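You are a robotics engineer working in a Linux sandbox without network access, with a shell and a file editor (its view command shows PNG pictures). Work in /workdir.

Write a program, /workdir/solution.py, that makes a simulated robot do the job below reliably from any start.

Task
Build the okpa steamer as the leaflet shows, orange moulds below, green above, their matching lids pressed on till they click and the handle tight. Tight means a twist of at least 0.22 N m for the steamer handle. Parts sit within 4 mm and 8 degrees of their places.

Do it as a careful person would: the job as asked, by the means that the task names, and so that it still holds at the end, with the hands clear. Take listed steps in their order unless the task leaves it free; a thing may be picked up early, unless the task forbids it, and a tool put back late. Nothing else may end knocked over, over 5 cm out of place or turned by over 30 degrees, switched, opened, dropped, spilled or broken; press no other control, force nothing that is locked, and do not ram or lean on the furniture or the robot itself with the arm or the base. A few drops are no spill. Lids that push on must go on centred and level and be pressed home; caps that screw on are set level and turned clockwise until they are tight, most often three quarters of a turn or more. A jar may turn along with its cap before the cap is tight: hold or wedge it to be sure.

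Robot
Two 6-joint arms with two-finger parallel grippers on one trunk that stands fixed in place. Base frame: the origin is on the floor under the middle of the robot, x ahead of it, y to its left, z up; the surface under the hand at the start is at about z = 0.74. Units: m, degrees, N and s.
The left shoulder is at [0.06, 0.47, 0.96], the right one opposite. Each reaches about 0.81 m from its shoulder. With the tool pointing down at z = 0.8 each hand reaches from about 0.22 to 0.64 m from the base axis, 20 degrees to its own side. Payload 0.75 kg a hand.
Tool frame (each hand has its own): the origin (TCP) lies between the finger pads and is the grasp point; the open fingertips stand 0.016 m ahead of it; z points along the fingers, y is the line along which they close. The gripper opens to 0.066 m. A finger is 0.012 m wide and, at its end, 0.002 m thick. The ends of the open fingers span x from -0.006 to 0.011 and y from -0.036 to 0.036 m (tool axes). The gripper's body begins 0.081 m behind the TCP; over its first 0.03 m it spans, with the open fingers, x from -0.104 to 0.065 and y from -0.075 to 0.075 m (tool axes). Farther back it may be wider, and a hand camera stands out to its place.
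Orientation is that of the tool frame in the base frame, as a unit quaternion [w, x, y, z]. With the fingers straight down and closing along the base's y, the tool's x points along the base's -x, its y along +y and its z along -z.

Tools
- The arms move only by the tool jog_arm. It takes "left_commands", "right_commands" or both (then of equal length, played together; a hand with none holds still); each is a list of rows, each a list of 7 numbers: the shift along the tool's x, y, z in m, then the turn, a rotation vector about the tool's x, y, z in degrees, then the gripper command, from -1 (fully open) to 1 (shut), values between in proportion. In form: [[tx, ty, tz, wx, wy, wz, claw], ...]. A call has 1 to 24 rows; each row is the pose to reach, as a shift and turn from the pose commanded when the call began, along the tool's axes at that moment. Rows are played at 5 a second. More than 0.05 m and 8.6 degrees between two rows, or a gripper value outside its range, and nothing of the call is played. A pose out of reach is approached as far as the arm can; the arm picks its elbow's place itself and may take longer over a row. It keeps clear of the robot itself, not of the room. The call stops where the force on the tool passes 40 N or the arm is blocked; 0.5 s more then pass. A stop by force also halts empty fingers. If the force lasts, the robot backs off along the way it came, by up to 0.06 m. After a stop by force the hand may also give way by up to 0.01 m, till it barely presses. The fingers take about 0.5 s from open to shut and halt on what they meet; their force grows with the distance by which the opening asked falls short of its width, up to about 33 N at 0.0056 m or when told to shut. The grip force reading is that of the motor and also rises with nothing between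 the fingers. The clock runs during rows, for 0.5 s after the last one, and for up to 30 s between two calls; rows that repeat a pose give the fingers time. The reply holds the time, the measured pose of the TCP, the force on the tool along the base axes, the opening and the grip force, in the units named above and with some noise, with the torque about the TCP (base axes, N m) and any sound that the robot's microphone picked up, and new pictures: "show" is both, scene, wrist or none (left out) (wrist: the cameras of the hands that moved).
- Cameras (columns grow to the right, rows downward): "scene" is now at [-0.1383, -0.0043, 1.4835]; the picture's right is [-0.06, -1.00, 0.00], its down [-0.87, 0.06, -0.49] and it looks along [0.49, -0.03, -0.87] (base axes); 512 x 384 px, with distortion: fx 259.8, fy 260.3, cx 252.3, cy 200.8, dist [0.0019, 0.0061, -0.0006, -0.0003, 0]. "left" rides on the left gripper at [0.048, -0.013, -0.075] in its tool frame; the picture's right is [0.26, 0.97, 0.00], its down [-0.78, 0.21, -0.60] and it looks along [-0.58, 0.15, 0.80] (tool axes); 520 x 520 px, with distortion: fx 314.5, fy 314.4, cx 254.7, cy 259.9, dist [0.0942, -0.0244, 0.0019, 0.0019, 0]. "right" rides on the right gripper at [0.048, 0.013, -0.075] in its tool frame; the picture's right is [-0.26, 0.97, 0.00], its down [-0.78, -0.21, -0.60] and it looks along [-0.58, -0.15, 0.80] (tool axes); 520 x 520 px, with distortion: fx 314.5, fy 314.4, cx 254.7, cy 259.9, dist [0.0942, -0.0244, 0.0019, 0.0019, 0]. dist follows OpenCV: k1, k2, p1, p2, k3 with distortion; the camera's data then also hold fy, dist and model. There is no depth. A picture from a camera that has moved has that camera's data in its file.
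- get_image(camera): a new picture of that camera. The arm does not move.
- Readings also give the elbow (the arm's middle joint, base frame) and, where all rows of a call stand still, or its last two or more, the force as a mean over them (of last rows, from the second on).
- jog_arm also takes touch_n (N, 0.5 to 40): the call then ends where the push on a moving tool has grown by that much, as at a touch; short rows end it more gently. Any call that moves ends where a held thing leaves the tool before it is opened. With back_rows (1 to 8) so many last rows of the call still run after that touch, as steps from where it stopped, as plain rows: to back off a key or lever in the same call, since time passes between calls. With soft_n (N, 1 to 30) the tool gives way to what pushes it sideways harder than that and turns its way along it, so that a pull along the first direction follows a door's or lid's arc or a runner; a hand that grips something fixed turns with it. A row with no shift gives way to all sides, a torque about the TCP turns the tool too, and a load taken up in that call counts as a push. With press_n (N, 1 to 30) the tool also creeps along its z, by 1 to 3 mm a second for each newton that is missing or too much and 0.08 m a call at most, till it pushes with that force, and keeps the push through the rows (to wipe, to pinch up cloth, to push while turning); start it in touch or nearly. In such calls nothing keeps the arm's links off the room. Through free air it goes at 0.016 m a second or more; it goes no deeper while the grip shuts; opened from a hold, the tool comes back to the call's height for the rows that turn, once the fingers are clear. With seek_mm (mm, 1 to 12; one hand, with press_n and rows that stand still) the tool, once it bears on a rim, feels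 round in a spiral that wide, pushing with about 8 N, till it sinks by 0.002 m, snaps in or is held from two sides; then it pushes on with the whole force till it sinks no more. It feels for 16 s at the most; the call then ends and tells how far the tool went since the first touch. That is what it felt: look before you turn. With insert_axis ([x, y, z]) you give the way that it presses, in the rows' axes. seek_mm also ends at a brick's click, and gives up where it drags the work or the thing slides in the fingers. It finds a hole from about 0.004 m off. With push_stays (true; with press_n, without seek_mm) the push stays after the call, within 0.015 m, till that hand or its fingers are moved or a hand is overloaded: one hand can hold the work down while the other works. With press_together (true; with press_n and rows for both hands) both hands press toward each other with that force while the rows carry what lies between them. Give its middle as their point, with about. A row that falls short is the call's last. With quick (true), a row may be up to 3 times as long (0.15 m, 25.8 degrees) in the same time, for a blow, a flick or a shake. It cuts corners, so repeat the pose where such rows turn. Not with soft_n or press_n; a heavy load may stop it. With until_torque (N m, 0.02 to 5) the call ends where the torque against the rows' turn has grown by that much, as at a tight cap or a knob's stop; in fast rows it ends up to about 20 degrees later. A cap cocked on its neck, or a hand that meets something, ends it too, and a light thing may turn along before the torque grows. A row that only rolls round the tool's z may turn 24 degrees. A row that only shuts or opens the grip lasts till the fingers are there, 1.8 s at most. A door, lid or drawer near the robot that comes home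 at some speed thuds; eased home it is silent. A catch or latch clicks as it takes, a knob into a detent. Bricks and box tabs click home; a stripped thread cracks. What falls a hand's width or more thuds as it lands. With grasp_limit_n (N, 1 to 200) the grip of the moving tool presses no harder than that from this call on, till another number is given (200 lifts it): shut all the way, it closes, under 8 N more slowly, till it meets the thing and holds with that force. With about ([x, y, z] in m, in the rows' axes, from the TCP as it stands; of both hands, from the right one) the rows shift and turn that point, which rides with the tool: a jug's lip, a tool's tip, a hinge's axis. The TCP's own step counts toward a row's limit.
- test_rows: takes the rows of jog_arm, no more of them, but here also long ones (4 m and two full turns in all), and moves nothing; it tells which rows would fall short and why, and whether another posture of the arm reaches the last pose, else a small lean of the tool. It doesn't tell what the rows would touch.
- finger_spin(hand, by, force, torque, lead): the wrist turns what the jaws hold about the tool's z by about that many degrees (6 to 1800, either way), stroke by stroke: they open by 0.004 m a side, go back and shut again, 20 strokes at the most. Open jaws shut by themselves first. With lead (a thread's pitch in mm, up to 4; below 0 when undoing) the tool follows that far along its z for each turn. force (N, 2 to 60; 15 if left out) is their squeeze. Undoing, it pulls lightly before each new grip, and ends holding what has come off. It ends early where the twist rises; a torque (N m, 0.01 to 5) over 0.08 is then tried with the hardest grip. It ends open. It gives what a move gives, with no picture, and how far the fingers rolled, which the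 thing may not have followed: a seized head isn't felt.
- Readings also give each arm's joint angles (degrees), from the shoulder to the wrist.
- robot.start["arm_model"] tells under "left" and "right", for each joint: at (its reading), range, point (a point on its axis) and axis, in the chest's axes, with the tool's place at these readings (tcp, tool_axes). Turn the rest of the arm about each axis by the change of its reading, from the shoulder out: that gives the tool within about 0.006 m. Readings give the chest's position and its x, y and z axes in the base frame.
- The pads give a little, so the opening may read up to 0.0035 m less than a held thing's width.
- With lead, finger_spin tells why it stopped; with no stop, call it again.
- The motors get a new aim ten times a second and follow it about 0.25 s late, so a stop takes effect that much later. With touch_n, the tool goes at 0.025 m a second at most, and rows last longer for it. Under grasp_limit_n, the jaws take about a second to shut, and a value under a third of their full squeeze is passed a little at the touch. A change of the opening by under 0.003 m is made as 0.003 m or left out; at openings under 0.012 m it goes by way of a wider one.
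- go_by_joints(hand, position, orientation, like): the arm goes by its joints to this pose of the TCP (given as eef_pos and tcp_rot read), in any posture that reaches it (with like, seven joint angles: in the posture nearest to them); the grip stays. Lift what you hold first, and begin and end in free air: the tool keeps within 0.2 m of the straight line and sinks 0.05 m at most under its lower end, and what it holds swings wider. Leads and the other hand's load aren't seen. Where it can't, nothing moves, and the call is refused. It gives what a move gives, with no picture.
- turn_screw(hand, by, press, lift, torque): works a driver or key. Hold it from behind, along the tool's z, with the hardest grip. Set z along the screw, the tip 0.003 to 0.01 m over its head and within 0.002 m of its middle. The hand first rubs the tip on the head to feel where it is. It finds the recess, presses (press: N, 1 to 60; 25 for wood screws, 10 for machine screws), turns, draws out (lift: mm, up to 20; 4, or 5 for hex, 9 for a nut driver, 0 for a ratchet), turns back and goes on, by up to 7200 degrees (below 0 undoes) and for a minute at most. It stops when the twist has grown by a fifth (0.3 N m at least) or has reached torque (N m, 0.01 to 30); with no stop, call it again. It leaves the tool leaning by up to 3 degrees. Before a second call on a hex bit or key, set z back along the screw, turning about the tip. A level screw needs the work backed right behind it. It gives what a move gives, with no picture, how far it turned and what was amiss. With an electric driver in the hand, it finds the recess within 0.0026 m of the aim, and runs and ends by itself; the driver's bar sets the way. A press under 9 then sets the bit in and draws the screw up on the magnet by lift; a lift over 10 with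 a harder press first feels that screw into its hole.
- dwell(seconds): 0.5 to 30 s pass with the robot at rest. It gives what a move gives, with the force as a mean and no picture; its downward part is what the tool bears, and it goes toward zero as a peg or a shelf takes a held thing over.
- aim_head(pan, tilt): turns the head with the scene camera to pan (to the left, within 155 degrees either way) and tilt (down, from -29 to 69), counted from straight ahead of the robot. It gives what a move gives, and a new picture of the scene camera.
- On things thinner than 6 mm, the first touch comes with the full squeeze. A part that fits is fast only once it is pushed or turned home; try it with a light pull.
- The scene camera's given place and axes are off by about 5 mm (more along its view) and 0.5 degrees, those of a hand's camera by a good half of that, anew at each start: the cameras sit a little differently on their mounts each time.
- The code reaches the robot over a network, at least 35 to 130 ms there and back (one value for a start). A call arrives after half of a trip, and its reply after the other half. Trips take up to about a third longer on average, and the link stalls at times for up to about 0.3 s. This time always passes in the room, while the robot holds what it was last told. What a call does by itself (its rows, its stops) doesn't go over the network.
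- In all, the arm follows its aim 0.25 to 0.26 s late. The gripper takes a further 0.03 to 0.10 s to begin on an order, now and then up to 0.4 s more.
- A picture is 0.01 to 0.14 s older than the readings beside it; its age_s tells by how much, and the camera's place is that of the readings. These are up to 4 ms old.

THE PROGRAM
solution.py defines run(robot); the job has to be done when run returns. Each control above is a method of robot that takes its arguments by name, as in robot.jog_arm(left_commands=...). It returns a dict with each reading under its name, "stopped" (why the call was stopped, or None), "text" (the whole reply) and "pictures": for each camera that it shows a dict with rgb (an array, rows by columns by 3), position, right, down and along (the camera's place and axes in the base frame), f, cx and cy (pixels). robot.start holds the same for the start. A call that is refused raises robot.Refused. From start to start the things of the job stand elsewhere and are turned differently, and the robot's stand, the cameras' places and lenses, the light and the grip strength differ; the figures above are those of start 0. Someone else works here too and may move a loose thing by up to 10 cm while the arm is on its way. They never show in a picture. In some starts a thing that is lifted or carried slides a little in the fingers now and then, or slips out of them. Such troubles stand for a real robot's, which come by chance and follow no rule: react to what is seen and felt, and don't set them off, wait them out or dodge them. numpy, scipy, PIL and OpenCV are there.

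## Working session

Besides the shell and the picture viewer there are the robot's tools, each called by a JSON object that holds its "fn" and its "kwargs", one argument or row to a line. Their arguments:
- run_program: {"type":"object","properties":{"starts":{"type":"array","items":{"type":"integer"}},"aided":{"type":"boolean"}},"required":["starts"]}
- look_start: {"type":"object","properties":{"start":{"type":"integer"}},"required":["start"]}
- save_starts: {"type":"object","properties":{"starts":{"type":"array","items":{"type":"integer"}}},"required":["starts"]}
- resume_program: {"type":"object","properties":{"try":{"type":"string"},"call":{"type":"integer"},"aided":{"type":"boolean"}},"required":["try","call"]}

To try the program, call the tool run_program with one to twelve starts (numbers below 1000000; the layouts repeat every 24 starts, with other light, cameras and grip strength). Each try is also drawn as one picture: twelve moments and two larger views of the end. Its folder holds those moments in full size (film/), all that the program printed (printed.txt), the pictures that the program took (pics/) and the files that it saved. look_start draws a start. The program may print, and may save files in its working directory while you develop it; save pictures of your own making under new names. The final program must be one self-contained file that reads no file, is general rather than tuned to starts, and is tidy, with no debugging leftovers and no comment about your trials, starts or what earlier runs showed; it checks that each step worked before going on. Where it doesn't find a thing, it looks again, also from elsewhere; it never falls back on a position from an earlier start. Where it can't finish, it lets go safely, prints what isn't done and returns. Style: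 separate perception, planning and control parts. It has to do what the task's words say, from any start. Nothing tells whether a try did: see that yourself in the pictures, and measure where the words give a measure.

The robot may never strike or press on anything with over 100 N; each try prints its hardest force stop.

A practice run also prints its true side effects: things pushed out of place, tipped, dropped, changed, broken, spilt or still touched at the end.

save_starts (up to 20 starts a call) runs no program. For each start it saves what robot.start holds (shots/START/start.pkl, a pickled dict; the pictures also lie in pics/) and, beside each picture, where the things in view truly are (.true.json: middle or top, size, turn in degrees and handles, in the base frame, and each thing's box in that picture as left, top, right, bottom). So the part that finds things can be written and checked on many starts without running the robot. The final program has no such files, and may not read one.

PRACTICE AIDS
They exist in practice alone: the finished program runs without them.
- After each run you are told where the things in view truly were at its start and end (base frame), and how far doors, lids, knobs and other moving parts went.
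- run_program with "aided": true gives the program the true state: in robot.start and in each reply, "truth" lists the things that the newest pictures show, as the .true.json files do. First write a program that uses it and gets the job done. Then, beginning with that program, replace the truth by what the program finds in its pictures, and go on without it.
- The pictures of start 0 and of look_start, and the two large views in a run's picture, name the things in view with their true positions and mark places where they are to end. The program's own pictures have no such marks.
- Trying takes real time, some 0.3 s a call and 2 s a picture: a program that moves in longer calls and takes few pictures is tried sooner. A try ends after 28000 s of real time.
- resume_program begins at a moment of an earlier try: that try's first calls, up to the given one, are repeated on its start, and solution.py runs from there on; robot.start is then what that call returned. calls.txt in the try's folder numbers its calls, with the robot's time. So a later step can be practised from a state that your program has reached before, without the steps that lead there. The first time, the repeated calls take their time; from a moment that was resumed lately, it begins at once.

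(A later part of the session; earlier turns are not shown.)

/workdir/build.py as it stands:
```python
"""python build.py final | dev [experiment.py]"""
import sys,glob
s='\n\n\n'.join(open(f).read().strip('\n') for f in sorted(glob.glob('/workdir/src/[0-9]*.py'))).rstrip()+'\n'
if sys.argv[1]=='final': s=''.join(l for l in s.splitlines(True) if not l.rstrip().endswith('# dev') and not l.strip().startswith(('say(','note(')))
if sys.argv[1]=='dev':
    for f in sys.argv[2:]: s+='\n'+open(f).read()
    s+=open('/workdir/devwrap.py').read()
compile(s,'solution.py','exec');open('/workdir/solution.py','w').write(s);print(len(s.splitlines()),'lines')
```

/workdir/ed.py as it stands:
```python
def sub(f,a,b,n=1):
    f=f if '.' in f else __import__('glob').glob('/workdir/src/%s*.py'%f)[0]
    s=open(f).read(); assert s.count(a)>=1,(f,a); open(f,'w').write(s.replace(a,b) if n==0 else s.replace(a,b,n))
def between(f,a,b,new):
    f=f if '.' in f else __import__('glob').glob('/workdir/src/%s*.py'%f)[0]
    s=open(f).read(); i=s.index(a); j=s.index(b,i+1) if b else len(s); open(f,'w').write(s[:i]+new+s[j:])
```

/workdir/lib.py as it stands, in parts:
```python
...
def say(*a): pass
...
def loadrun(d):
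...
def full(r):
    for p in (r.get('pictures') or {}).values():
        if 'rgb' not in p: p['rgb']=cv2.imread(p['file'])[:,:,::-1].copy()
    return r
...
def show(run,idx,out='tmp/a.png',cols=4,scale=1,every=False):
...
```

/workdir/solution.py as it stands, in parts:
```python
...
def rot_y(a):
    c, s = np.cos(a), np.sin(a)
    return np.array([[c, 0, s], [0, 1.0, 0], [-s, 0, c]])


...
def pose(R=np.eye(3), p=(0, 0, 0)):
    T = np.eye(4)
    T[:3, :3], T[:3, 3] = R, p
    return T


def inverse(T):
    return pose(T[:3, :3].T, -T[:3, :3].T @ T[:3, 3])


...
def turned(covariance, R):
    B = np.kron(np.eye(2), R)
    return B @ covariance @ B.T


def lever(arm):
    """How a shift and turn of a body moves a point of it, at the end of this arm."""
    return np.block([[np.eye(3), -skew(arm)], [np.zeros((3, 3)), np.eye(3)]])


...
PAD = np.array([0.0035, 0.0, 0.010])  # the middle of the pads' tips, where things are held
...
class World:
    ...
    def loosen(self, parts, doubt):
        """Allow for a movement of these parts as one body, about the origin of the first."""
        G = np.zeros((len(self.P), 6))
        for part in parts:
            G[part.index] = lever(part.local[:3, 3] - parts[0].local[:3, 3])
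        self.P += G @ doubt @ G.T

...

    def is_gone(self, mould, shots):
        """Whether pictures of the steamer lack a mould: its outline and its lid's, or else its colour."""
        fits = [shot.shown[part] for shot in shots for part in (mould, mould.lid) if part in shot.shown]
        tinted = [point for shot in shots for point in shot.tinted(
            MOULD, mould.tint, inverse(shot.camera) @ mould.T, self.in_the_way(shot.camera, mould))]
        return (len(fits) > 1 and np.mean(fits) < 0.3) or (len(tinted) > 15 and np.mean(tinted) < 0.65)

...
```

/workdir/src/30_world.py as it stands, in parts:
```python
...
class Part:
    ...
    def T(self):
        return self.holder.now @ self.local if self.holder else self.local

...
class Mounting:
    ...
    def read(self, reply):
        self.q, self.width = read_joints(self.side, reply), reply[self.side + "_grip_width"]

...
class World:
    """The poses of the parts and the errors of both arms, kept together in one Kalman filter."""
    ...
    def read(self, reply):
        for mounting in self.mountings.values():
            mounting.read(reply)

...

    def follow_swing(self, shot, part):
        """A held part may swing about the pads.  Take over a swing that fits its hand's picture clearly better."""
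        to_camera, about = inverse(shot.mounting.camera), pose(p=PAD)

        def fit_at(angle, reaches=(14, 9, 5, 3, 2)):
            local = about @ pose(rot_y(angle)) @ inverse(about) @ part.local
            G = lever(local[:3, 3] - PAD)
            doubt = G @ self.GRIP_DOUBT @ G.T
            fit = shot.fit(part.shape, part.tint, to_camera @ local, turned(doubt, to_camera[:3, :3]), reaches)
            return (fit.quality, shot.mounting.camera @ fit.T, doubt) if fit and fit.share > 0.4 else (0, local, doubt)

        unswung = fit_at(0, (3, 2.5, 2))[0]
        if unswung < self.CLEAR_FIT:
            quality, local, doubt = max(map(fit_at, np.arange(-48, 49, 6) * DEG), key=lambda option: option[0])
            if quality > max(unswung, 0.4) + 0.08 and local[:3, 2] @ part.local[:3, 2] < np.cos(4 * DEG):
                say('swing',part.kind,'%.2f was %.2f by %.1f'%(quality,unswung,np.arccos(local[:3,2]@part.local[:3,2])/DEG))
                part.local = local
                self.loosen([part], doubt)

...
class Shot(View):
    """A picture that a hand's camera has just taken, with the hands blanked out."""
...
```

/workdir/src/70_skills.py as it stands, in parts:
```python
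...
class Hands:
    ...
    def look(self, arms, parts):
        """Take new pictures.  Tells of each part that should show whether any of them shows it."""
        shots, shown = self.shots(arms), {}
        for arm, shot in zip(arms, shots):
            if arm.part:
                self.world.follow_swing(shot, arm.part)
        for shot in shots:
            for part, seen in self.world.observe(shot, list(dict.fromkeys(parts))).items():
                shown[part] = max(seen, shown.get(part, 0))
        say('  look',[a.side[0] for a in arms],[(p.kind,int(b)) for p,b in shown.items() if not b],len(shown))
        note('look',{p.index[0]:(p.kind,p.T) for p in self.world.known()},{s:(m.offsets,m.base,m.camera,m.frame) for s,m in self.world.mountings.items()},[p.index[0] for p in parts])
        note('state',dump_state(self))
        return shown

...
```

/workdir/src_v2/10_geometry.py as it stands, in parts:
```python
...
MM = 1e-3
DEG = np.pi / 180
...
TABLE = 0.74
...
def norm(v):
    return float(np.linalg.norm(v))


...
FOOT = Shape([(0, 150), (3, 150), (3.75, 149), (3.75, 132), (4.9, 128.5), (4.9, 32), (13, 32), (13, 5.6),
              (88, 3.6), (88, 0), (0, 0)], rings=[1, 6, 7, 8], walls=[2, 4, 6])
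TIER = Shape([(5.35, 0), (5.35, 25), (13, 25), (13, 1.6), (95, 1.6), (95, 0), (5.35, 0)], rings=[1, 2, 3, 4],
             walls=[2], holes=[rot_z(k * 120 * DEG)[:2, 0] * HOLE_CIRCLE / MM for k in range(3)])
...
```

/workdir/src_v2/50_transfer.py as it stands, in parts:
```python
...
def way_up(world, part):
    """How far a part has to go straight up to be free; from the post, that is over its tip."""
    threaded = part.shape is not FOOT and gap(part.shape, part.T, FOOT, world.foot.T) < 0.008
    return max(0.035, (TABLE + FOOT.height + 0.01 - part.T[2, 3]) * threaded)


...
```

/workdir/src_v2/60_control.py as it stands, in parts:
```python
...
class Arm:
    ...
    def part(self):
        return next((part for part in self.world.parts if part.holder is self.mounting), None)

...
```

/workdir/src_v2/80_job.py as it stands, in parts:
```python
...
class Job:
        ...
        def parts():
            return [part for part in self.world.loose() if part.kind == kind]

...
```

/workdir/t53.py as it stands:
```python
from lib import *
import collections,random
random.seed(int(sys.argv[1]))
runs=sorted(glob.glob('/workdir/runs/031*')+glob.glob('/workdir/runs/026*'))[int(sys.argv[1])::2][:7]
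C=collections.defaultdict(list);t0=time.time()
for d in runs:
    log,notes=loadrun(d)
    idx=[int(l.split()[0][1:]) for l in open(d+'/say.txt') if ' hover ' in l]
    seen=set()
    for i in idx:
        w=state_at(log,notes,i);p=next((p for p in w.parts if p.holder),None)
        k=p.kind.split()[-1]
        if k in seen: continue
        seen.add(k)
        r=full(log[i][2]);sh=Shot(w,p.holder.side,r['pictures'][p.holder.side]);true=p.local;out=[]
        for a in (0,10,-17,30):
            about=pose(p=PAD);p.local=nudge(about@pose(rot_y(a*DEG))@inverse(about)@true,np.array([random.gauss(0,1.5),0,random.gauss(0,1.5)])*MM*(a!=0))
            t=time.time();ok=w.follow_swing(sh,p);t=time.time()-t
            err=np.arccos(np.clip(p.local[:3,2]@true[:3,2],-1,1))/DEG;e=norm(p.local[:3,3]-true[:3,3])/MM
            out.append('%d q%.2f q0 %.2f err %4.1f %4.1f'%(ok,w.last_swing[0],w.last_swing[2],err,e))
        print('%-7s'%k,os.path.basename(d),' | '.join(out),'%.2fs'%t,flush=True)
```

View /tmp/s.png

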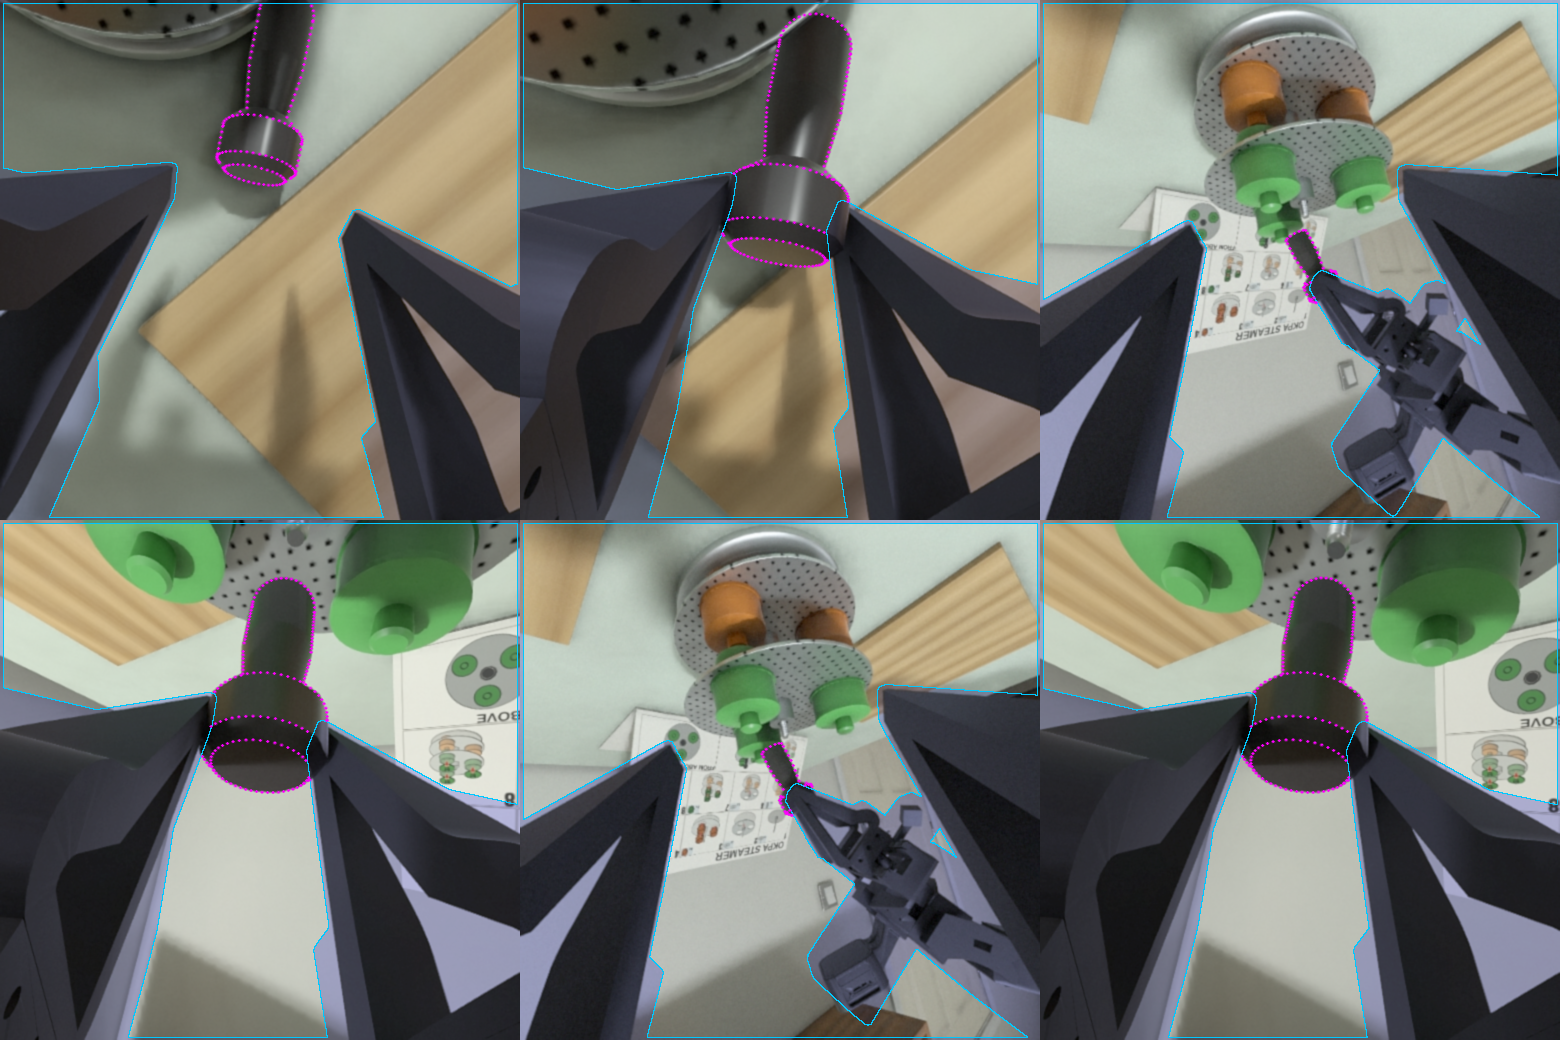

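```bash
cd /workdir; export OMP_NUM_THREADS=1 OPENBLAS_NUM_THREADS=1; python - <<'E'
from ed import *
sub('50','world.foot.T) < 0.008\n    return max(0.035, (TABLE + FOOT.height + 0.01 - part.T[2, 3]) * threaded)','world.foot.T) < 0.03\n    return max(0.035, (TABLE + FOOT.height + 0.01 - part.T[2, 3]) * at_post)')
sub('50','    threaded = part.shape is not FOOT','    at_post = part.shape is not FOOT')
E
cat > t55.py <<'E'
from lib import *
k=int(sys.argv[1]);runs=sorted(glob.glob('/workdir/runs/031*')+glob.glob('/workdir/runs/026*')+glob.glob('/workdir/runs/022*'))[k::2]
n=0;t0=time.time()
ang=lambda A,B:np.arccos(np.clip(A[:3,2]@B[:3,2],-1,1))/DEG
for d in runs:
    if time.time()-t0>170: break
    try: log,notes=loadrun(d)
    except Exception as e: print(d,e);continue
    st=[x for x in notes if x[1]=='state'];first=None
    for a,b in zip(st,st[1:]):
        ha=[j for j,p in enumerate(a[2]['parts']) if p[1]];hb=[j for j,p in enumerate(b[2]['parts']) if p[1]]
        if not ha or ha!=hb: first=None;continue
        j=ha[0];first=a[2]['parts'][j][0] if first is None else first
        after=b[2]['parts'][j][0];i=b[0];side=b[2]['parts'][j][1]
        if side not in (log[i][2].get('pictures') or {}): continue
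        w=World();p=w.parts[j];w.P=a[2]['P'].astype(float);p.local=a[2]['parts'][j][0];p.holder=w.mountings[side]
        for s,m in w.mountings.items(): m.offsets,m.base,m.camera,m.frame=a[2]['mounts'][s]
        r=full(log[i][2]);w.read(r);before=p.local;msg=[]
        World.follow_swing.__globals__['say']=lambda *x:msg.append(x)
        w.follow_swing(Shot(w,side,r['pictures'][side]),p);n+=1
        if msg or ang(first,after)>8: print(os.path.basename(d),i,p.kind,msg,'logged change %.1f, since pick %.1f, new vs logged %.1f'%(ang(before,after),ang(first,after),ang(p.local,after)),flush=True)
        for q in r['pictures'].values(): q.pop('rgb',None)
    last=d
print(n,'looks up to',last)
E
(python t55.py 0 > /tmp/a0.txt 2>&1 &  python t55.py 1 > /tmp/a1.txt 2>&1; wait); sort /tmp/a0.txt /tmp/a1.txt; grep -h "SETBACK" runs/02[2-9]*/say.txt runs/03*/say.txt | sed 's/#[0-9]* //' | sort | uniq -c | sort -rn
```

```text
022_start196 485 handle [('swing', 'handle', '0.73 was 0.47 by 9.2')] logged change 0.0, since pick 0.0, new vs logged 9.2
022_start196 487 handle [('swing', 'handle', '0.74 was 0.42 by 9.3')] logged change 9.1, since pick 9.1, new vs logged 0.2
022_start196 492 handle [] logged change 0.2, since pick 9.3, new vs logged 0.2
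022_start204 85 tier [('swing', 'tier', '0.54 was 0.00 by 4.4')] logged change 0.3, since pick 0.3, new vs logged 4.2
022_start212 142 orange mould [('swing', 'orange mould', '0.73 was 0.53 by 4.5')] logged change 1.3, since pick 1.3, new vs logged 3.3
022_start213 435 green lid [('swing', 'green lid', '0.87 was 0.11 by 14.8')] logged change 15.6, since pick 15.8, new vs logged 2.0
022_start214 247 spacer [] logged change 9.8, since pick 16.9, new vs logged 9.8
022_start214 249 spacer [] logged change 0.0, since pick 16.9, new vs logged 0.0
022_start214 64 tier [('swing', 'tier', '0.49 was 0.00 by 5.5')] logged change 0.1, since pick 0.1, new vs logged 5.4
022_start214 66 tier [('swing', 'tier', '0.49 was 0.00 by 6.7')] logged change 0.0, since pick 0.1, new vs logged 6.6
026_start259 301 tier [('swing', 'tier', '0.57 was 0.00 by 5.9')] logged change 0.3, since pick 0.3, new vs logged 5.6
026_start259 304 tier [('swing', 'tier', '0.64 was 0.00 by 4.9')] logged change 0.1, since pick 0.3, new vs logged 4.8
026_start260 292 tier [('swing', 'tier', '0.49 was 0.00 by 8.3')] logged change 0.4, since pick 0.4, new vs logged 8.0
031_start267 289 tier [('swing', 'tier', '0.57 was 0.42 by 4.5')] logged change 1.3, since pick 1.3, new vs logged 5.7
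031_start269 64 tier [('swing', 'tier', '0.50 was 0.00 by 5.4')] logged change 0.4, since pick 0.4, new vs logged 5.1
031_start270 292 tier [('swing', 'tier', '0.49 was 0.00 by 7.5')] logged change 0.5, since pick 0.5, new vs logged 7.2
031_start270 295 tier [('swing', 'tier', '0.51 was 0.00 by 7.5')] logged change 0.2, since pick 0.3, new vs logged 7.7
031_start272 510 green lid [('swing', 'green lid', '0.64 was 0.15 by 9.9')] logged change 9.8, since pick 9.8, new vs logged 0.1
031_start274 71 handle [('swing', 'handle', '0.67 was 0.37 by 5.7')] logged change 6.0, since pick 6.0, new vs logged 0.4
031_start276 80 tier [('swing', 'tier', '0.51 was 0.00 by 4.5')] logged change 0.3, since pick 0.3, new vs logged 4.3
031_start276 82 tier [('swing', 'tier', '0.49 was 0.00 by 5.3')] logged change 0.0, since pick 0.2, new vs logged 5.3
031_start276 85 tier [('swing', 'tier', '0.49 was 0.00 by 5.1')] logged change 0.0, since pick 0.2, new vs logged 5.1
560 looks up to /workdir/runs/031_start276
571 looks up to /workdir/runs/031_start277
      6 SETBACK Setback('the orange mould is not where it was')
      6 SETBACK Setback('the arm was stopped')
      2 SETBACK Setback('the tier is not where it was')
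      2 SETBACK Setback('the orange mould is not in the grip')
      1 SETBACK SteamerMoved('the steamer is not where it was')
      1 SETBACK Setback('the tier is not in the grip')
      1 SETBACK Setback('the spacer is not where it was')
      1 SETBACK Setback('the spacer does not sit right')
      1 SETBACK Setback('the hand cannot go straight to where it should')
      1 SETBACK Setback('the green mould is not where it was')
      1 SETBACK Setback('the green lid is not where it was')
      1 SETBACK Setback('the green lid cannot be gripped')
      1 SETBACK NoClick('the orange lid does not click')
      1 SETBACK NoClick('the green lid does not click')
```

```bash
cd /workdir; export OMP_NUM_THREADS=1 OPENBLAS_NUM_THREADS=1; python - <<'E'
from ed import *
sub('70','''            if arm.part:
                self.world.follow_swing(shot, arm.part)''','''            if arm.part and arm.part.shape is not TIER:  # too little of a tier shows to the hand that holds it
                self.world.follow_swing(shot, arm.part)''')
sub('30','< np.cos(4 * DEG):','< np.cos(5 * DEG):')
E
grep -n -A32 "===== spacer" runs/022_start214/say.txt | cut -c1-150 | head -44; python - <<'E'
from lib import *
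log,notes=loadrun('022_start214')
idx=[n[0] for n in notes if n[1]=='look' and 232<=n[0]<=256];print(idx)
show('022_start214',idx[-5:],'/tmp/s.png',4,.75)
E
```

```text
121:#223 ===== spacer left 0.5
122-#225   look ['l'] [] 1
123-#225 approach spacer left lean 25 roll -0 moved [-2.2  0.2  0.2  0.8  3.5 -0. ]
124-#227 pick err [-0.3 -0.  -0.1  0.   0.   0. ]
125-#228 width 0.0208
126-#230   look ['l'] [] 1
127-#230 grip change [-1.7 -0.5 -1.3  0.6 -2.6  0.4] 0.8228463618576864
128-#238   look ['r', 'l'] [] 9
129-#238 hover [ -0.4   2.7 103.4   0.4   0.9   0. ]
130-#244   look ['r', 'l'] [] 9
131-#244 entry [ 0.4  0.6 95.6  0.  -0.2 -0. ] [25.3  3.6 87.6  0.  -8.2 -0. ]
132-#247   look ['r', 'l'] [] 9
133-#247 entry [-0.3  0.1 94.9  0.   0.2  0. ] [20.6 -1.4 99.8 -3.7 -8.9 -0. ]
134-#249   look ['r', 'l'] [('spacer', 0)] 9
135-#249 entry [-0.7 -0.  94.3 -0.1  0.2  0. ] [-0.7 -0.3 94.2 -0.2  0.1  0. ]
136-#251 dip [0. 0.] [-0.5  0.4 87.1] [-0.7  0.6 83.8]
137-#252 down [-1.5  1.4 -6.3  0.4  0.4  0. ]
138-#253 pushed 2 [-3.3  3.5 -6.6  0.8  0.7  0. ] [-5.5, 8.0, 1.0] 0.0208 []
139-#257   look ['r', 'l'] [] 9
140-#257 released [-5.6  3.3 -7.2  0.5  0.6  0. ] 0.6750057956375254
141-#257 SETBACK Setback('the spacer does not sit right')
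142:#257 ===== spacer left 0.0
143-#260   look ['l'] [('spacer', 0)] 7
144-#266 find_again spacer [0.42 0.13 0.78] was [0.46 0.13 0.79]
145-#266 SETBACK Setback('the spacer is not where it was')
146:#268 ===== spacer left 0.8
147-#270   look ['l'] [('orange mould', 0)] 8
148-#270 approach spacer left lean 25 roll -0 moved [ 2.9 -1.5 -0.2 -1.9 -3.7 -0. ]
149-#273 pick err [-0.1  1.  -0.1  0.2  0.   0.1]
150-#274 width 0.0208
151-#276   look ['l'] [] 1
152-#276 grip change [ 0.  -0.2  0.7  0.1 -0.2 -0. ] 0.8828405440215439
153-#279   look ['r', 'l'] [] 9
154-#279 hover [  1.1   0.7 105.8   0.   -0.1  -0. ]
155-#281   look ['r', 'l'] [] 9
156-#281 entry [ 0.7  0.1 96.  -0.  -0.1 -0. ] [ 0.6  0.  95.7  0.  -0.1 -0. ]
157-#283 dip [0. 0.] [-0.4 -0.3 89.7] [-3.2  1.3 83.8]
158-#284 down [-0.6 -0.5  0.4 -0.2 -0.   0. ]
159-#285 pushed 2 [-0.7 -0.4 -1.3 -0.1 -0.   0. ] [0.9, -2.4, 4.2] 0.0208 []
160-#289   look ['r', 'l'] [] 9
161-#289 released [-0.2 -0.8 -1.3  0.1 -0.1 -0. ] 0.8176324928829497
162-#289 ===== tier right 2.0
163-#292   look ['r'] [] 1
164-#292 approach tier right lean 55 roll 0 moved [-0.2  0.7  0.1 -0.1  0.4  0.2]
[238, 244, 247, 249]
```

View /tmp/s.png

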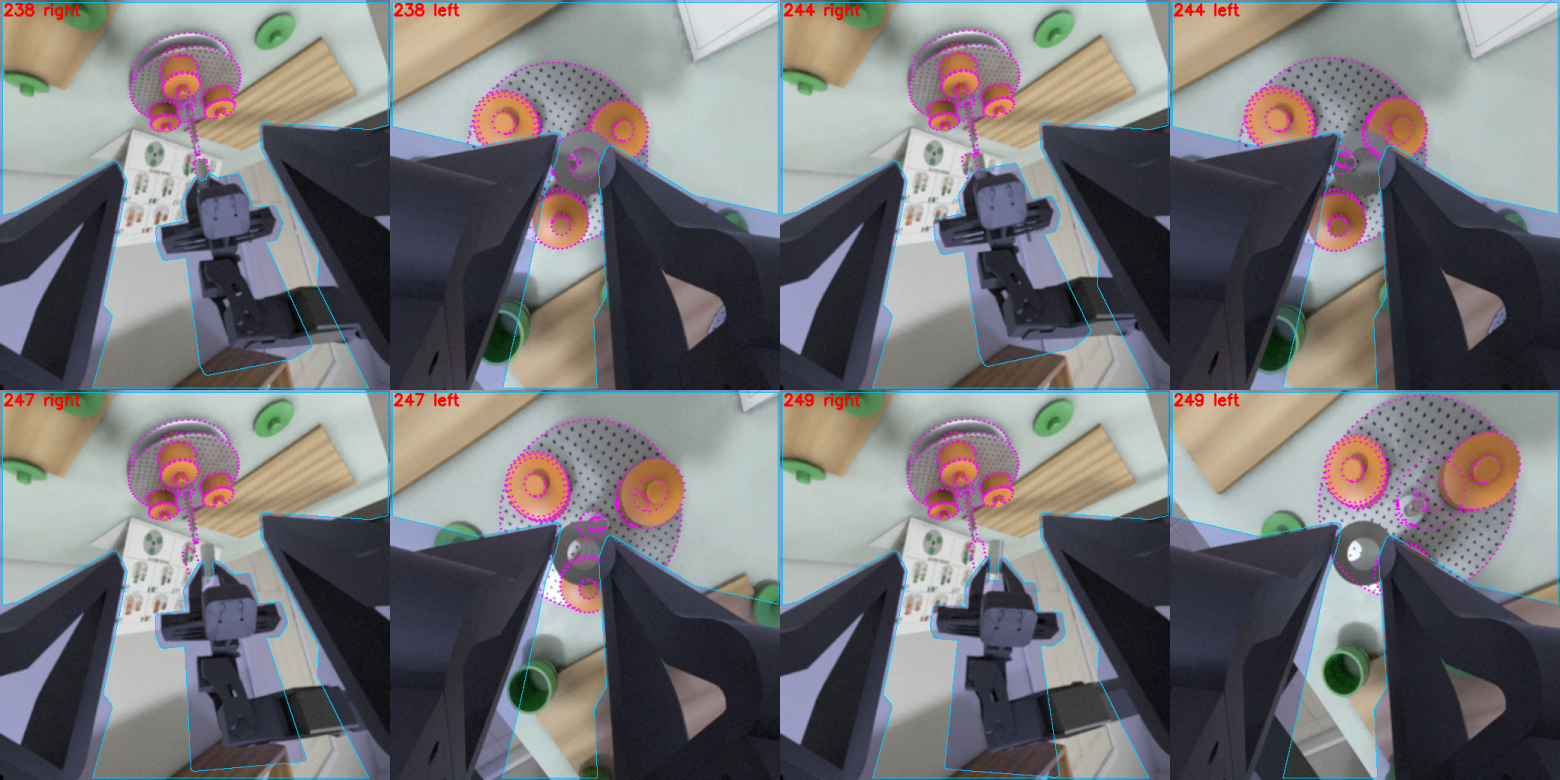

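```bash
cd /workdir; export OMP_NUM_THREADS=1 OPENBLAS_NUM_THREADS=1; cp src/30_world.py /tmp/30_keep.py; python - <<'E'
from ed import *
sub('30',' and local[:3, 2] @ part.local[:3, 2] < np.cos(5 * DEG):',':')
s=open('t55.py').read()
s=s.replace("        if side not in (log","        if j in(1,2): continue\n        if side not in (log").replace("new vs logged %.1f'%(ang(before,after),ang(first,after),ang(p.local,after))","new vs logged %.1f | mm: logged change %.1f new vs logged %.1f'%(ang(before,after),ang(first,after),ang(p.local,after),norm((before-after)[:3,3])/MM,norm((p.local-after)[:3,3])/MM)").replace('>170','>130')
open('t55.py','w').write(s)
E
(python t55.py 0 > /tmp/a0.txt 2>&1 &  python t55.py 1 > /tmp/a1.txt 2>&1; wait); sort /tmp/a0.txt /tmp/a1.txt
```

```text
022_start196 485 handle [('swing', 'handle', '0.73 was 0.47 by 9.2')] logged change 0.0, since pick 0.0, new vs logged 9.2 | mm: logged change 0.0 new vs logged 9.7
022_start196 487 handle [('swing', 'handle', '0.74 was 0.42 by 9.3')] logged change 9.1, since pick 9.1, new vs logged 0.2 | mm: logged change 9.9 new vs logged 0.2
022_start196 492 handle [] logged change 0.2, since pick 9.3, new vs logged 0.2 | mm: logged change 0.0 new vs logged 0.0
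022_start199 367 green lid [('swing', 'green lid', '0.68 was 0.47 by 3.9')] logged change 2.3, since pick 2.3, new vs logged 1.6 | mm: logged change 0.4 new vs logged 0.2
022_start200 527 green lid [('swing', 'green lid', '0.66 was 0.48 by 2.1')] logged change 0.9, since pick 1.0, new vs logged 1.3 | mm: logged change 1.0 new vs logged 1.8
022_start212 142 orange mould [('swing', 'orange mould', '0.73 was 0.53 by 4.5')] logged change 1.3, since pick 1.3, new vs logged 3.3 | mm: logged change 1.2 new vs logged 1.9
022_start212 146 orange mould [('swing', 'orange mould', '0.72 was 0.61 by 3.3')] logged change 0.4, since pick 1.7, new vs logged 3.0 | mm: logged change 0.3 new vs logged 1.6
022_start213 435 green lid [('swing', 'green lid', '0.87 was 0.11 by 14.8')] logged change 15.6, since pick 15.8, new vs logged 2.0 | mm: logged change 6.6 new vs logged 0.6
022_start214 238 spacer [('swing', 'spacer', '0.70 was 0.00 by 1.0')] logged change 0.7, since pick 0.7, new vs logged 0.3 | mm: logged change 0.7 new vs logged 0.3
022_start214 244 spacer [('swing', 'spacer', '0.64 was 0.00 by 0.9')] logged change 8.1, since pick 7.4, new vs logged 7.9 | mm: logged change 26.4 new vs logged 26.1
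022_start214 247 spacer [] logged change 9.8, since pick 16.9, new vs logged 9.8 | mm: logged change 21.5 new vs logged 21.5
022_start214 249 spacer [] logged change 0.0, since pick 16.9, new vs logged 0.0 | mm: logged change 0.0 new vs logged 0.0
022_start215 133 handle [('swing', 'handle', '0.48 was 0.38 by 3.2')] logged change 0.0, since pick 0.0, new vs logged 3.2 | mm: logged change 0.0 new vs logged 3.5
026_start244 381 green mould [('swing', 'green mould', '0.87 was 0.37 by 3.9')] logged change 2.1, since pick 2.1, new vs logged 1.8 | mm: logged change 0.4 new vs logged 0.6
031_start265 408 green lid [('swing', 'green lid', '0.61 was 0.41 by 0.8')] logged change 0.3, since pick 0.3, new vs logged 0.5 | mm: logged change 1.6 new vs logged 1.0
031_start265 412 green lid [('swing', 'green lid', '0.60 was 0.50 by 0.4')] logged change 0.1, since pick 0.4, new vs logged 0.3 | mm: logged change 0.4 new vs logged 0.6
031_start265 465 green lid [('swing', 'green lid', '0.62 was 0.52 by 3.7')] logged change 2.1, since pick 2.1, new vs logged 1.6 | mm: logged change 0.2 new vs logged 0.1
031_start267 465 green lid [('swing', 'green lid', '0.51 was 0.34 by 1.2')] logged change 0.6, since pick 0.6, new vs logged 0.6 | mm: logged change 1.8 new vs logged 1.1
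031_start269 145 orange mould [('swing', 'orange mould', '0.91 was 0.60 by 0.5')] logged change 0.4, since pick 0.4, new vs logged 0.1 | mm: logged change 3.0 new vs logged 2.5
031_start269 311 green mould [('swing', 'green mould', '0.80 was 0.57 by 3.7')] logged change 3.8, since pick 3.8, new vs logged 0.0 | mm: logged change 2.1 new vs logged 0.0
031_start272 510 green lid [('swing', 'green lid', '0.64 was 0.15 by 9.9')] logged change 9.8, since pick 9.8, new vs logged 0.1 | mm: logged change 2.7 new vs logged 0.2
031_start274 71 handle [('swing', 'handle', '0.67 was 0.37 by 5.7')] logged change 6.0, since pick 6.0, new vs logged 0.4 | mm: logged change 6.2 new vs logged 1.0
031_start275 230 orange lid [('swing', 'orange lid', '0.89 was 0.42 by 2.8')] logged change 1.6, since pick 1.6, new vs logged 1.2 | mm: logged change 0.8 new vs logged 0.7
031_start275 345 green mould [('swing', 'green mould', '0.67 was 0.57 by 2.1')] logged change 1.2, since pick 1.2, new vs logged 0.9 | mm: logged change 0.2 new vs logged 0.4
031_start275 482 green lid [('swing', 'green lid', '0.59 was 0.39 by 0.5')] logged change 0.5, since pick 0.5, new vs logged 0.1 | mm: logged change 1.5 new vs logged 0.6
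031_start276 157 orange mould [('swing', 'orange mould', '0.79 was 0.60 by 2.6')] logged change 0.5, since pick 0.5, new vs logged 2.2 | mm: logged change 0.3 new vs logged 0.2
031_start276 160 orange mould [('swing', 'orange mould', '0.77 was 0.63 by 2.2')] logged change 0.8, since pick 1.2, new vs logged 1.4 | mm: logged change 0.1 new vs logged 0.3
031_start277 397 green mould [('swing', 'green mould', '0.68 was 0.43 by 1.1')] logged change 0.6, since pick 0.6, new vs logged 0.5 | mm: logged change 0.3 new vs logged 0.4
031_start286 347 green mould [('swing', 'green mould', '0.62 was 0.51 by 0.7')] logged change 0.5, since pick 0.5, new vs logged 0.3 | mm: logged change 0.2 new vs logged 0.3
520 looks up to /workdir/runs/031_start281
525 looks up to /workdir/runs/031_start286
```

```bash
cd /workdir; export OMP_NUM_THREADS=1 OPENBLAS_NUM_THREADS=1; python - <<'E'
from ed import *
between('30','    def follow_swing(self, shot, part):','    def is_gone(','''    def follow_slip(self, shot, part):
        """A held part may slide between the pads, or swing about them.

        Take over a pose that fits the picture of its own hand clearly better than the expected one.
        """
        to_camera, about = inverse(shot.mounting.camera), pose(p=PAD)

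        def fit_at(swing, reaches=(14, 9, 5, 3, 2)):
            local = about @ pose(rot_y(swing)) @ inverse(about) @ part.local
            G = lever(local[:3, 3] - PAD)
            doubt = G @ self.GRIP_DOUBT @ G.T
            fit = shot.fit(part.shape, part.tint, to_camera @ local, turned(doubt, to_camera[:3, :3]), reaches)
            return (fit.quality, shot.mounting.camera @ fit.T, doubt) if fit and fit.share > 0.4 else (0, local, doubt)

        unmoved = fit_at(0, (3, 2.5, 2))[0]
        if 0 < unmoved < self.CLEAR_FIT:
            quality, local, doubt = max(map(fit_at, np.arange(-48, 49, 6) * DEG), key=lambda option: option[0])
            if quality > max(unmoved, 0.4) + 0.08:
                say('swing',part.kind,'%.2f was %.2f by %.1f'%(quality,unmoved,np.arccos(min(1,local[:3,2]@part.local[:3,2]))/DEG))
                part.local = local
                self.loosen([part], doubt)

''')
sub('70','follow_swing','follow_slip')
for f in('t53.py','t54.py','t55.py'): sub(f,'follow_swing','follow_slip',0)
E
python t54.py | cut -c1-60,300-420; python build.py final; grep -n "say(\|note(\|# dev" solution.py; awk 'length>120' solution.py | head; python -m pyflakes solution.py 2>&1 | head; cat t11.py; diff final_v2.py solution.py
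```

```text
found 0.7238631130500793 [0.454 0.156 0.752] 82.154612745069
592 left {'handle16': 0.73} | miss [  -2.1   96.5 -130.1  -4
pad off [-3.392  2.066  0.   ] lean 27.85747093156856 axis i
swing handle 0.62 was 0.29 by 12.9
599 left {'handle16': 0.64} | miss [  -2.6  101.1 -112.4  -4
swing handle 0.67 was 0.21 by 16.0
603 right {'foot0': 0.86, 'tier1': 0.93, 'tier2': 0.87, 'ora0. ] tilt 16.5
603 left {'green mou10': 0.6, 'green lid13': 0.75, 'green li
606 right {'foot0': 0.87, 'tier1': 0.92, 'tier2': 0.84, 'ora0. ] tilt 16.6
606 left {'green lid13': 0.75, 'green lid15': 0.87, 'handle1
2371 lines
python3.13: No module named pyflakes
# smoke test with a kinematic fake and blind perception
import sys,os;ST=int(sys.argv[1]);sys.argv=['x']
src=open('solution.py').read();ns={};exec(compile(src,'solution.py','exec'),ns)
import lib,pickle,numpy as np
st=pickle.load(open(f'shots/{ST}/start.pkl','rb'))
import t10
F=lib.Fake(st,st['pictures']['scene'])
F.width={'left':.066,'right':.066}
tw=t10.truth_world(ST);W=[]
def spot(self,*a):
    W[:]=[self]
    for p,t in zip(self.parts,tw.parts):
        if t.known and not p.known: self.put(p,t.T,ns['spread'](.001,.01));p.confirmed=True
        if p.kind=='handle' and not p.known: self.put(p,ns['pose'](p=(.33,-.25,.749))@ns['resting_poses'](p.shape)[ST%14],ns['spread'](.001,.01));p.confirmed=True
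    return []
ns['World'].spot=spot;ns['World'].is_gone=lambda *a:False;ns['World'].search=lambda *a,**k:[];ns['World'].observe=lambda s,shot,parts:{p:0.9 for p in parts}
rep=F.rep;jog=F.jog_arm
def rep2(*a):
    r=rep(*a)
    for h in F.width: r[h+'_grip_width']=F.width[h]
    r['stopped']=None;r['text']='';r['left_ft_torque']=r['right_ft_torque']=[0,0,.5*(F.width['left']<.04 or F.width['right']<.04)]
    return r
F.rep=rep2
def jog2(**k):
    for h in ('left','right'):
        if h+'_commands' in k:
            o=(1-k[h+'_commands'][-1][6])*.033
            if o>0: F.width[h]=o
            else:
                p=min(W[0].known()[1:],key=lambda p:np.linalg.norm(ns['carry'](p.T,ns['UP']*ns['HOLDS'][p.shape].height)-F.T[h][:3,3]));F.width[h]=ns['HOLDS'][p.shape].width
    return jog(**k)
F.jog_arm=jog2;ns['Arm'].push=lambda s,f,rows=3:(s.send([s.aimed]),setattr(s,'clicked',f==3 and s.part.kind.endswith('lid')))
ns['Delivery'].dip=lambda s,a:True
os.chdir('tmp')
if os.path.exists('say.txt'): os.remove('say.txt')
ns['run'](F);print('rows',F.n)
440c440
<         return X[keep], u[keep], (along[:, ::-1] * [-1, 1])[keep], outward[keep], keep.mean()
---
>         return X[keep], u[keep], (along[:, ::-1] * [-1, 1])[keep], outward[keep], keep.sum() / max(len(X), 1)
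738c738
<     GOOD_FIT = 0.55
---
>     GOOD_FIT, CLEAR_FIT = 0.55, 0.72
905c905
<             if max(option[0] for option in options) < 0.72:
---
>             if max(option[0] for option in options) < self.CLEAR_FIT:
921a922,942
>     def follow_slip(self, shot, part):
>         """A held part may slide between the pads, or swing about them.
> 
>         Take over a pose that fits the picture of its own hand clearly better than the expected one.
>         """
>         to_camera, about = inverse(shot.mounting.camera), pose(p=PAD)
> 
>         def fit_at(swing, reaches=(14, 9, 5, 3, 2)):
>             local = about @ pose(rot_y(swing)) @ inverse(about) @ part.local
>             G = lever(local[:3, 3] - PAD)
>             doubt = G @ self.GRIP_DOUBT @ G.T
>             fit = shot.fit(part.shape, part.tint, to_camera @ local, turned(doubt, to_camera[:3, :3]), reaches)
>             return (fit.quality, shot.mounting.camera @ fit.T, doubt) if fit and fit.share > 0.4 else (0, local, doubt)
> 
>         unmoved = fit_at(0, (3, 2.5, 2))[0]
>         if 0 < unmoved < self.CLEAR_FIT:
>             quality, local, doubt = max(map(fit_at, np.arange(-48, 49, 6) * DEG), key=lambda option: option[0])
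>             if quality > max(unmoved, 0.4) + 0.08:
>                 part.local = local
>                 self.loosen([part], doubt)
> 
1402,1403c1423,1424
<     threaded = part.shape is not FOOT and gap(part.shape, part.T, FOOT, world.foot.T) < 0.008
<     return max(0.035, (TABLE + FOOT.height + 0.01 - part.T[2, 3]) * threaded)
---
>     at_post = part.shape is not FOOT and gap(part.shape, part.T, FOOT, world.foot.T) < 0.03
>     return max(0.035, (TABLE + FOOT.height + 0.01 - part.T[2, 3]) * at_post)
1730,1731c1751,1755
<         shown = {}
<         for shot in self.shots(arms):
---
>         shots, shown = self.shots(arms), {}
>         for arm, shot in zip(arms, shots):
>             if arm.part and arm.part.shape is not TIER:  # too little of a tier shows to the hand that holds it
>                 self.world.follow_slip(shot, arm.part)
>         for shot in shots:
1895c1919,1920
<         self.spin, arm.clicked = 0, False
---
>         self.slender = seat.bearer and self.part.shape in (SPACER, HANDLE)
>         self.axis, self.spin, arm.clicked = self.part.local[:3, 2].copy(), 0, False
1903a1929
>         """Tells whether the pictures bear out where the part is thought to be."""
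1907a1934,1941
>         return shown.get(self.part) != 0
> 
>     def look_ahead(self):
>         """Look at the part on its way.  A grip that has changed much calls for a new plan."""
>         shows = self.look()
>         if self.part.local[:3, 2] @ self.axis < np.cos(8 * DEG):
>             raise Setback(f"the {self.part.kind} has swung in the grip")
>         return shows
1921c1955
<             self.look()
---
>             self.look_ahead()
1929,1930c1963,1964
<             self.look()
<             if norm(self.miss()[:2]) < 1.2 * self.seat.play:
---
>             sure = self.look_ahead() or not self.narrow
>             if sure and norm(self.miss()[:2]) < 1.2 * self.seat.play:
1931a1966,1967
>         if not sure:
>             raise BadGrip(f"the {self.part.kind} cannot be made out in the grip")
1966a2003,2004
>         if self.slender and self.look() and norm(self.miss()[:2]) > 7 * MM:
>             raise Setback(f"the {self.part.kind} has gone down beside the post")
2016c2054
<         self.look()
---
>         shows = self.look()
2018c2056
<             if not self.seated():
---
>             if not (shows and self.seated()):
```

```bash
cd /workdir; export OMP_NUM_THREADS=1 OPENBLAS_NUM_THREADS=1; python - <<'E'
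s=open('t11.py').read()
s=s.replace("os.chdir('tmp')","""import collections
cnt=collections.Counter();D=ns['Delivery'];look0=D.look;rec0=ns['Job'].recover;low0=D.lower
def swing(p,a):
    about=ns['pose'](p=ns['PAD']);p.local=about@ns['pose'](ns['rot_y'](a*ns['DEG']))@ns['inverse'](about)@p.local
def look(s):
    k=s.part.kind;r=look0(s)
    if s.seat.bearer and s.part.holder:
        cnt[k]+=1
        if k=='spacer' and cnt[k]<=5: return False
        if k=='handle' and cnt[k]==1: swing(s.part,16)
        if k=='orange lid' and cnt[k]==2: swing(s.part,-12)
        if getattr(s,'low',0) and not cnt[k+'low']: cnt[k+'low']+=1;swing(s.part,14)
    return r
def lower(s): s.low=1;low0(s)
D.look=look;D.lower=lower
def recover(s,t): print('recover from',repr(t),flush=True);rec0(s,t)
ns['Job'].recover=recover
os.chdir('tmp')""")
open('t56.py','w').write(s)
E
ls shots | tr '\n' ' '; (timeout 400 python t56.py 5 > /tmp/a0.txt 2>&1 &  timeout 400 python t56.py 14 > /tmp/a1.txt 2>&1; wait); tail -20 /tmp/a0.txt /tmp/a1.txt
```

```text
0 1 10 11 12 13 14 15 16 17 18 19 2 20 21 22 23 292 3 311 324 4 5 6 7 8 9 tail: option used in invalid context -- 2
```

```bash
cat /tmp/a0.txt; echo ---; cat /tmp/a1.txt
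```

```text
recover from Setback('the orange lid has swung in the grip')
recover from BadGrip('the spacer cannot be made out in the grip')
recover from Setback('the handle has swung in the grip')
recover from Setback('the handle has gone down beside the post')
recover from Setback('the handle is stuck above the tier')
recover from Setback('the handle is stuck above the tier')
recover from Setback('the handle is stuck above the tier')
recover from Setback('the handle is stuck above the tier')
recover from Setback('the handle is stuck above the tier')
recover from Setback('the handle is stuck above the tier')
Stopped because the handle is stuck above the tier.  Not built in: nothing.  The handle is not tight.
rows 4857
---
recover from Setback('the orange lid has swung in the grip')
recover from BadGrip('the spacer cannot be made out in the grip')
recover from Setback('the spacer has gone down beside the post')
recover from BadGrip('the spacer cannot be brought to its seat')
recover from Setback('the spacer has swung in the grip')
recover from Setback('the spacer has swung in the grip')
recover from Setback('the handle has swung in the grip')
recover from BadGrip('the handle cannot be brought to its seat')
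recover from Setback('the handle has gone down beside the post')
recover from Setback('the handle is stuck above the tier')
recover from Setback('the handle is stuck above the tier')
recover from Setback('the handle is stuck above the tier')
recover from Setback('the handle is stuck above the tier')
recover from Setback('the handle is stuck above the tier')
recover from Setback('the handle is stuck above the tier')
Stopped because the handle is stuck above the tier.  Not built in: nothing.  The handle is not tight.
rows 5212
```

```bash
cd /workdir; export OMP_NUM_THREADS=1 OPENBLAS_NUM_THREADS=1; sed "s/^os.chdir('tmp')/ns['World'].follow_slip=lambda *a:None;os.chdir('tmp')/" t56.py > t57.py; (timeout 400 python t57.py 14 > /tmp/a0.txt 2>&1 & python t55.py 0 > /tmp/a1.txt 2>&1; wait); grep -v stuck /tmp/a0.txt; cut -c1-200 /tmp/a1.txt; cp solution.py final_v3.py
```

```text
recover from Setback('the orange lid has swung in the grip')
recover from BadGrip('the spacer cannot be made out in the grip')
recover from Setback('the spacer has gone down beside the post')
recover from Setback('the handle has swung in the grip')
recover from BadGrip('the handle cannot be brought to its seat')
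recover from Setback('the handle has gone down beside the post')
rows 4768
022_start199 367 green lid [('swing', 'green lid', '0.68 was 0.47 by 3.9')] logged change 2.3, since pick 2.3, new vs logged 1.6 | mm: logged change 0.4 new vs logged 0.2
022_start212 142 orange mould [('swing', 'orange mould', '0.73 was 0.53 by 4.5')] logged change 1.3, since pick 1.3, new vs logged 3.3 | mm: logged change 1.2 new vs logged 1.9
022_start212 146 orange mould [('swing', 'orange mould', '0.72 was 0.61 by 3.3')] logged change 0.4, since pick 1.7, new vs logged 3.0 | mm: logged change 0.3 new vs logged 1.6
022_start214 247 spacer [] logged change 9.8, since pick 16.9, new vs logged 9.8 | mm: logged change 21.5 new vs logged 21.5
022_start214 249 spacer [] logged change 0.0, since pick 16.9, new vs logged 0.0 | mm: logged change 0.0 new vs logged 0.0
031_start267 465 green lid [('swing', 'green lid', '0.51 was 0.34 by 1.2')] logged change 0.6, since pick 0.6, new vs logged 0.6 | mm: logged change 1.8 new vs logged 1.1
031_start274 71 handle [('swing', 'handle', '0.67 was 0.37 by 5.7')] logged change 6.0, since pick 6.0, new vs logged 0.4 | mm: logged change 6.2 new vs logged 1.0
031_start276 157 orange mould [('swing', 'orange mould', '0.79 was 0.60 by 2.6')] logged change 0.5, since pick 0.5, new vs logged 2.2 | mm: logged change 0.3 new vs logged 0.2
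031_start276 160 orange mould [('swing', 'orange mould', '0.77 was 0.63 by 2.2')] logged change 0.8, since pick 1.2, new vs logged 1.4 | mm: logged change 0.1 new vs logged 0.3
520 looks up to /workdir/runs/031_start281
```

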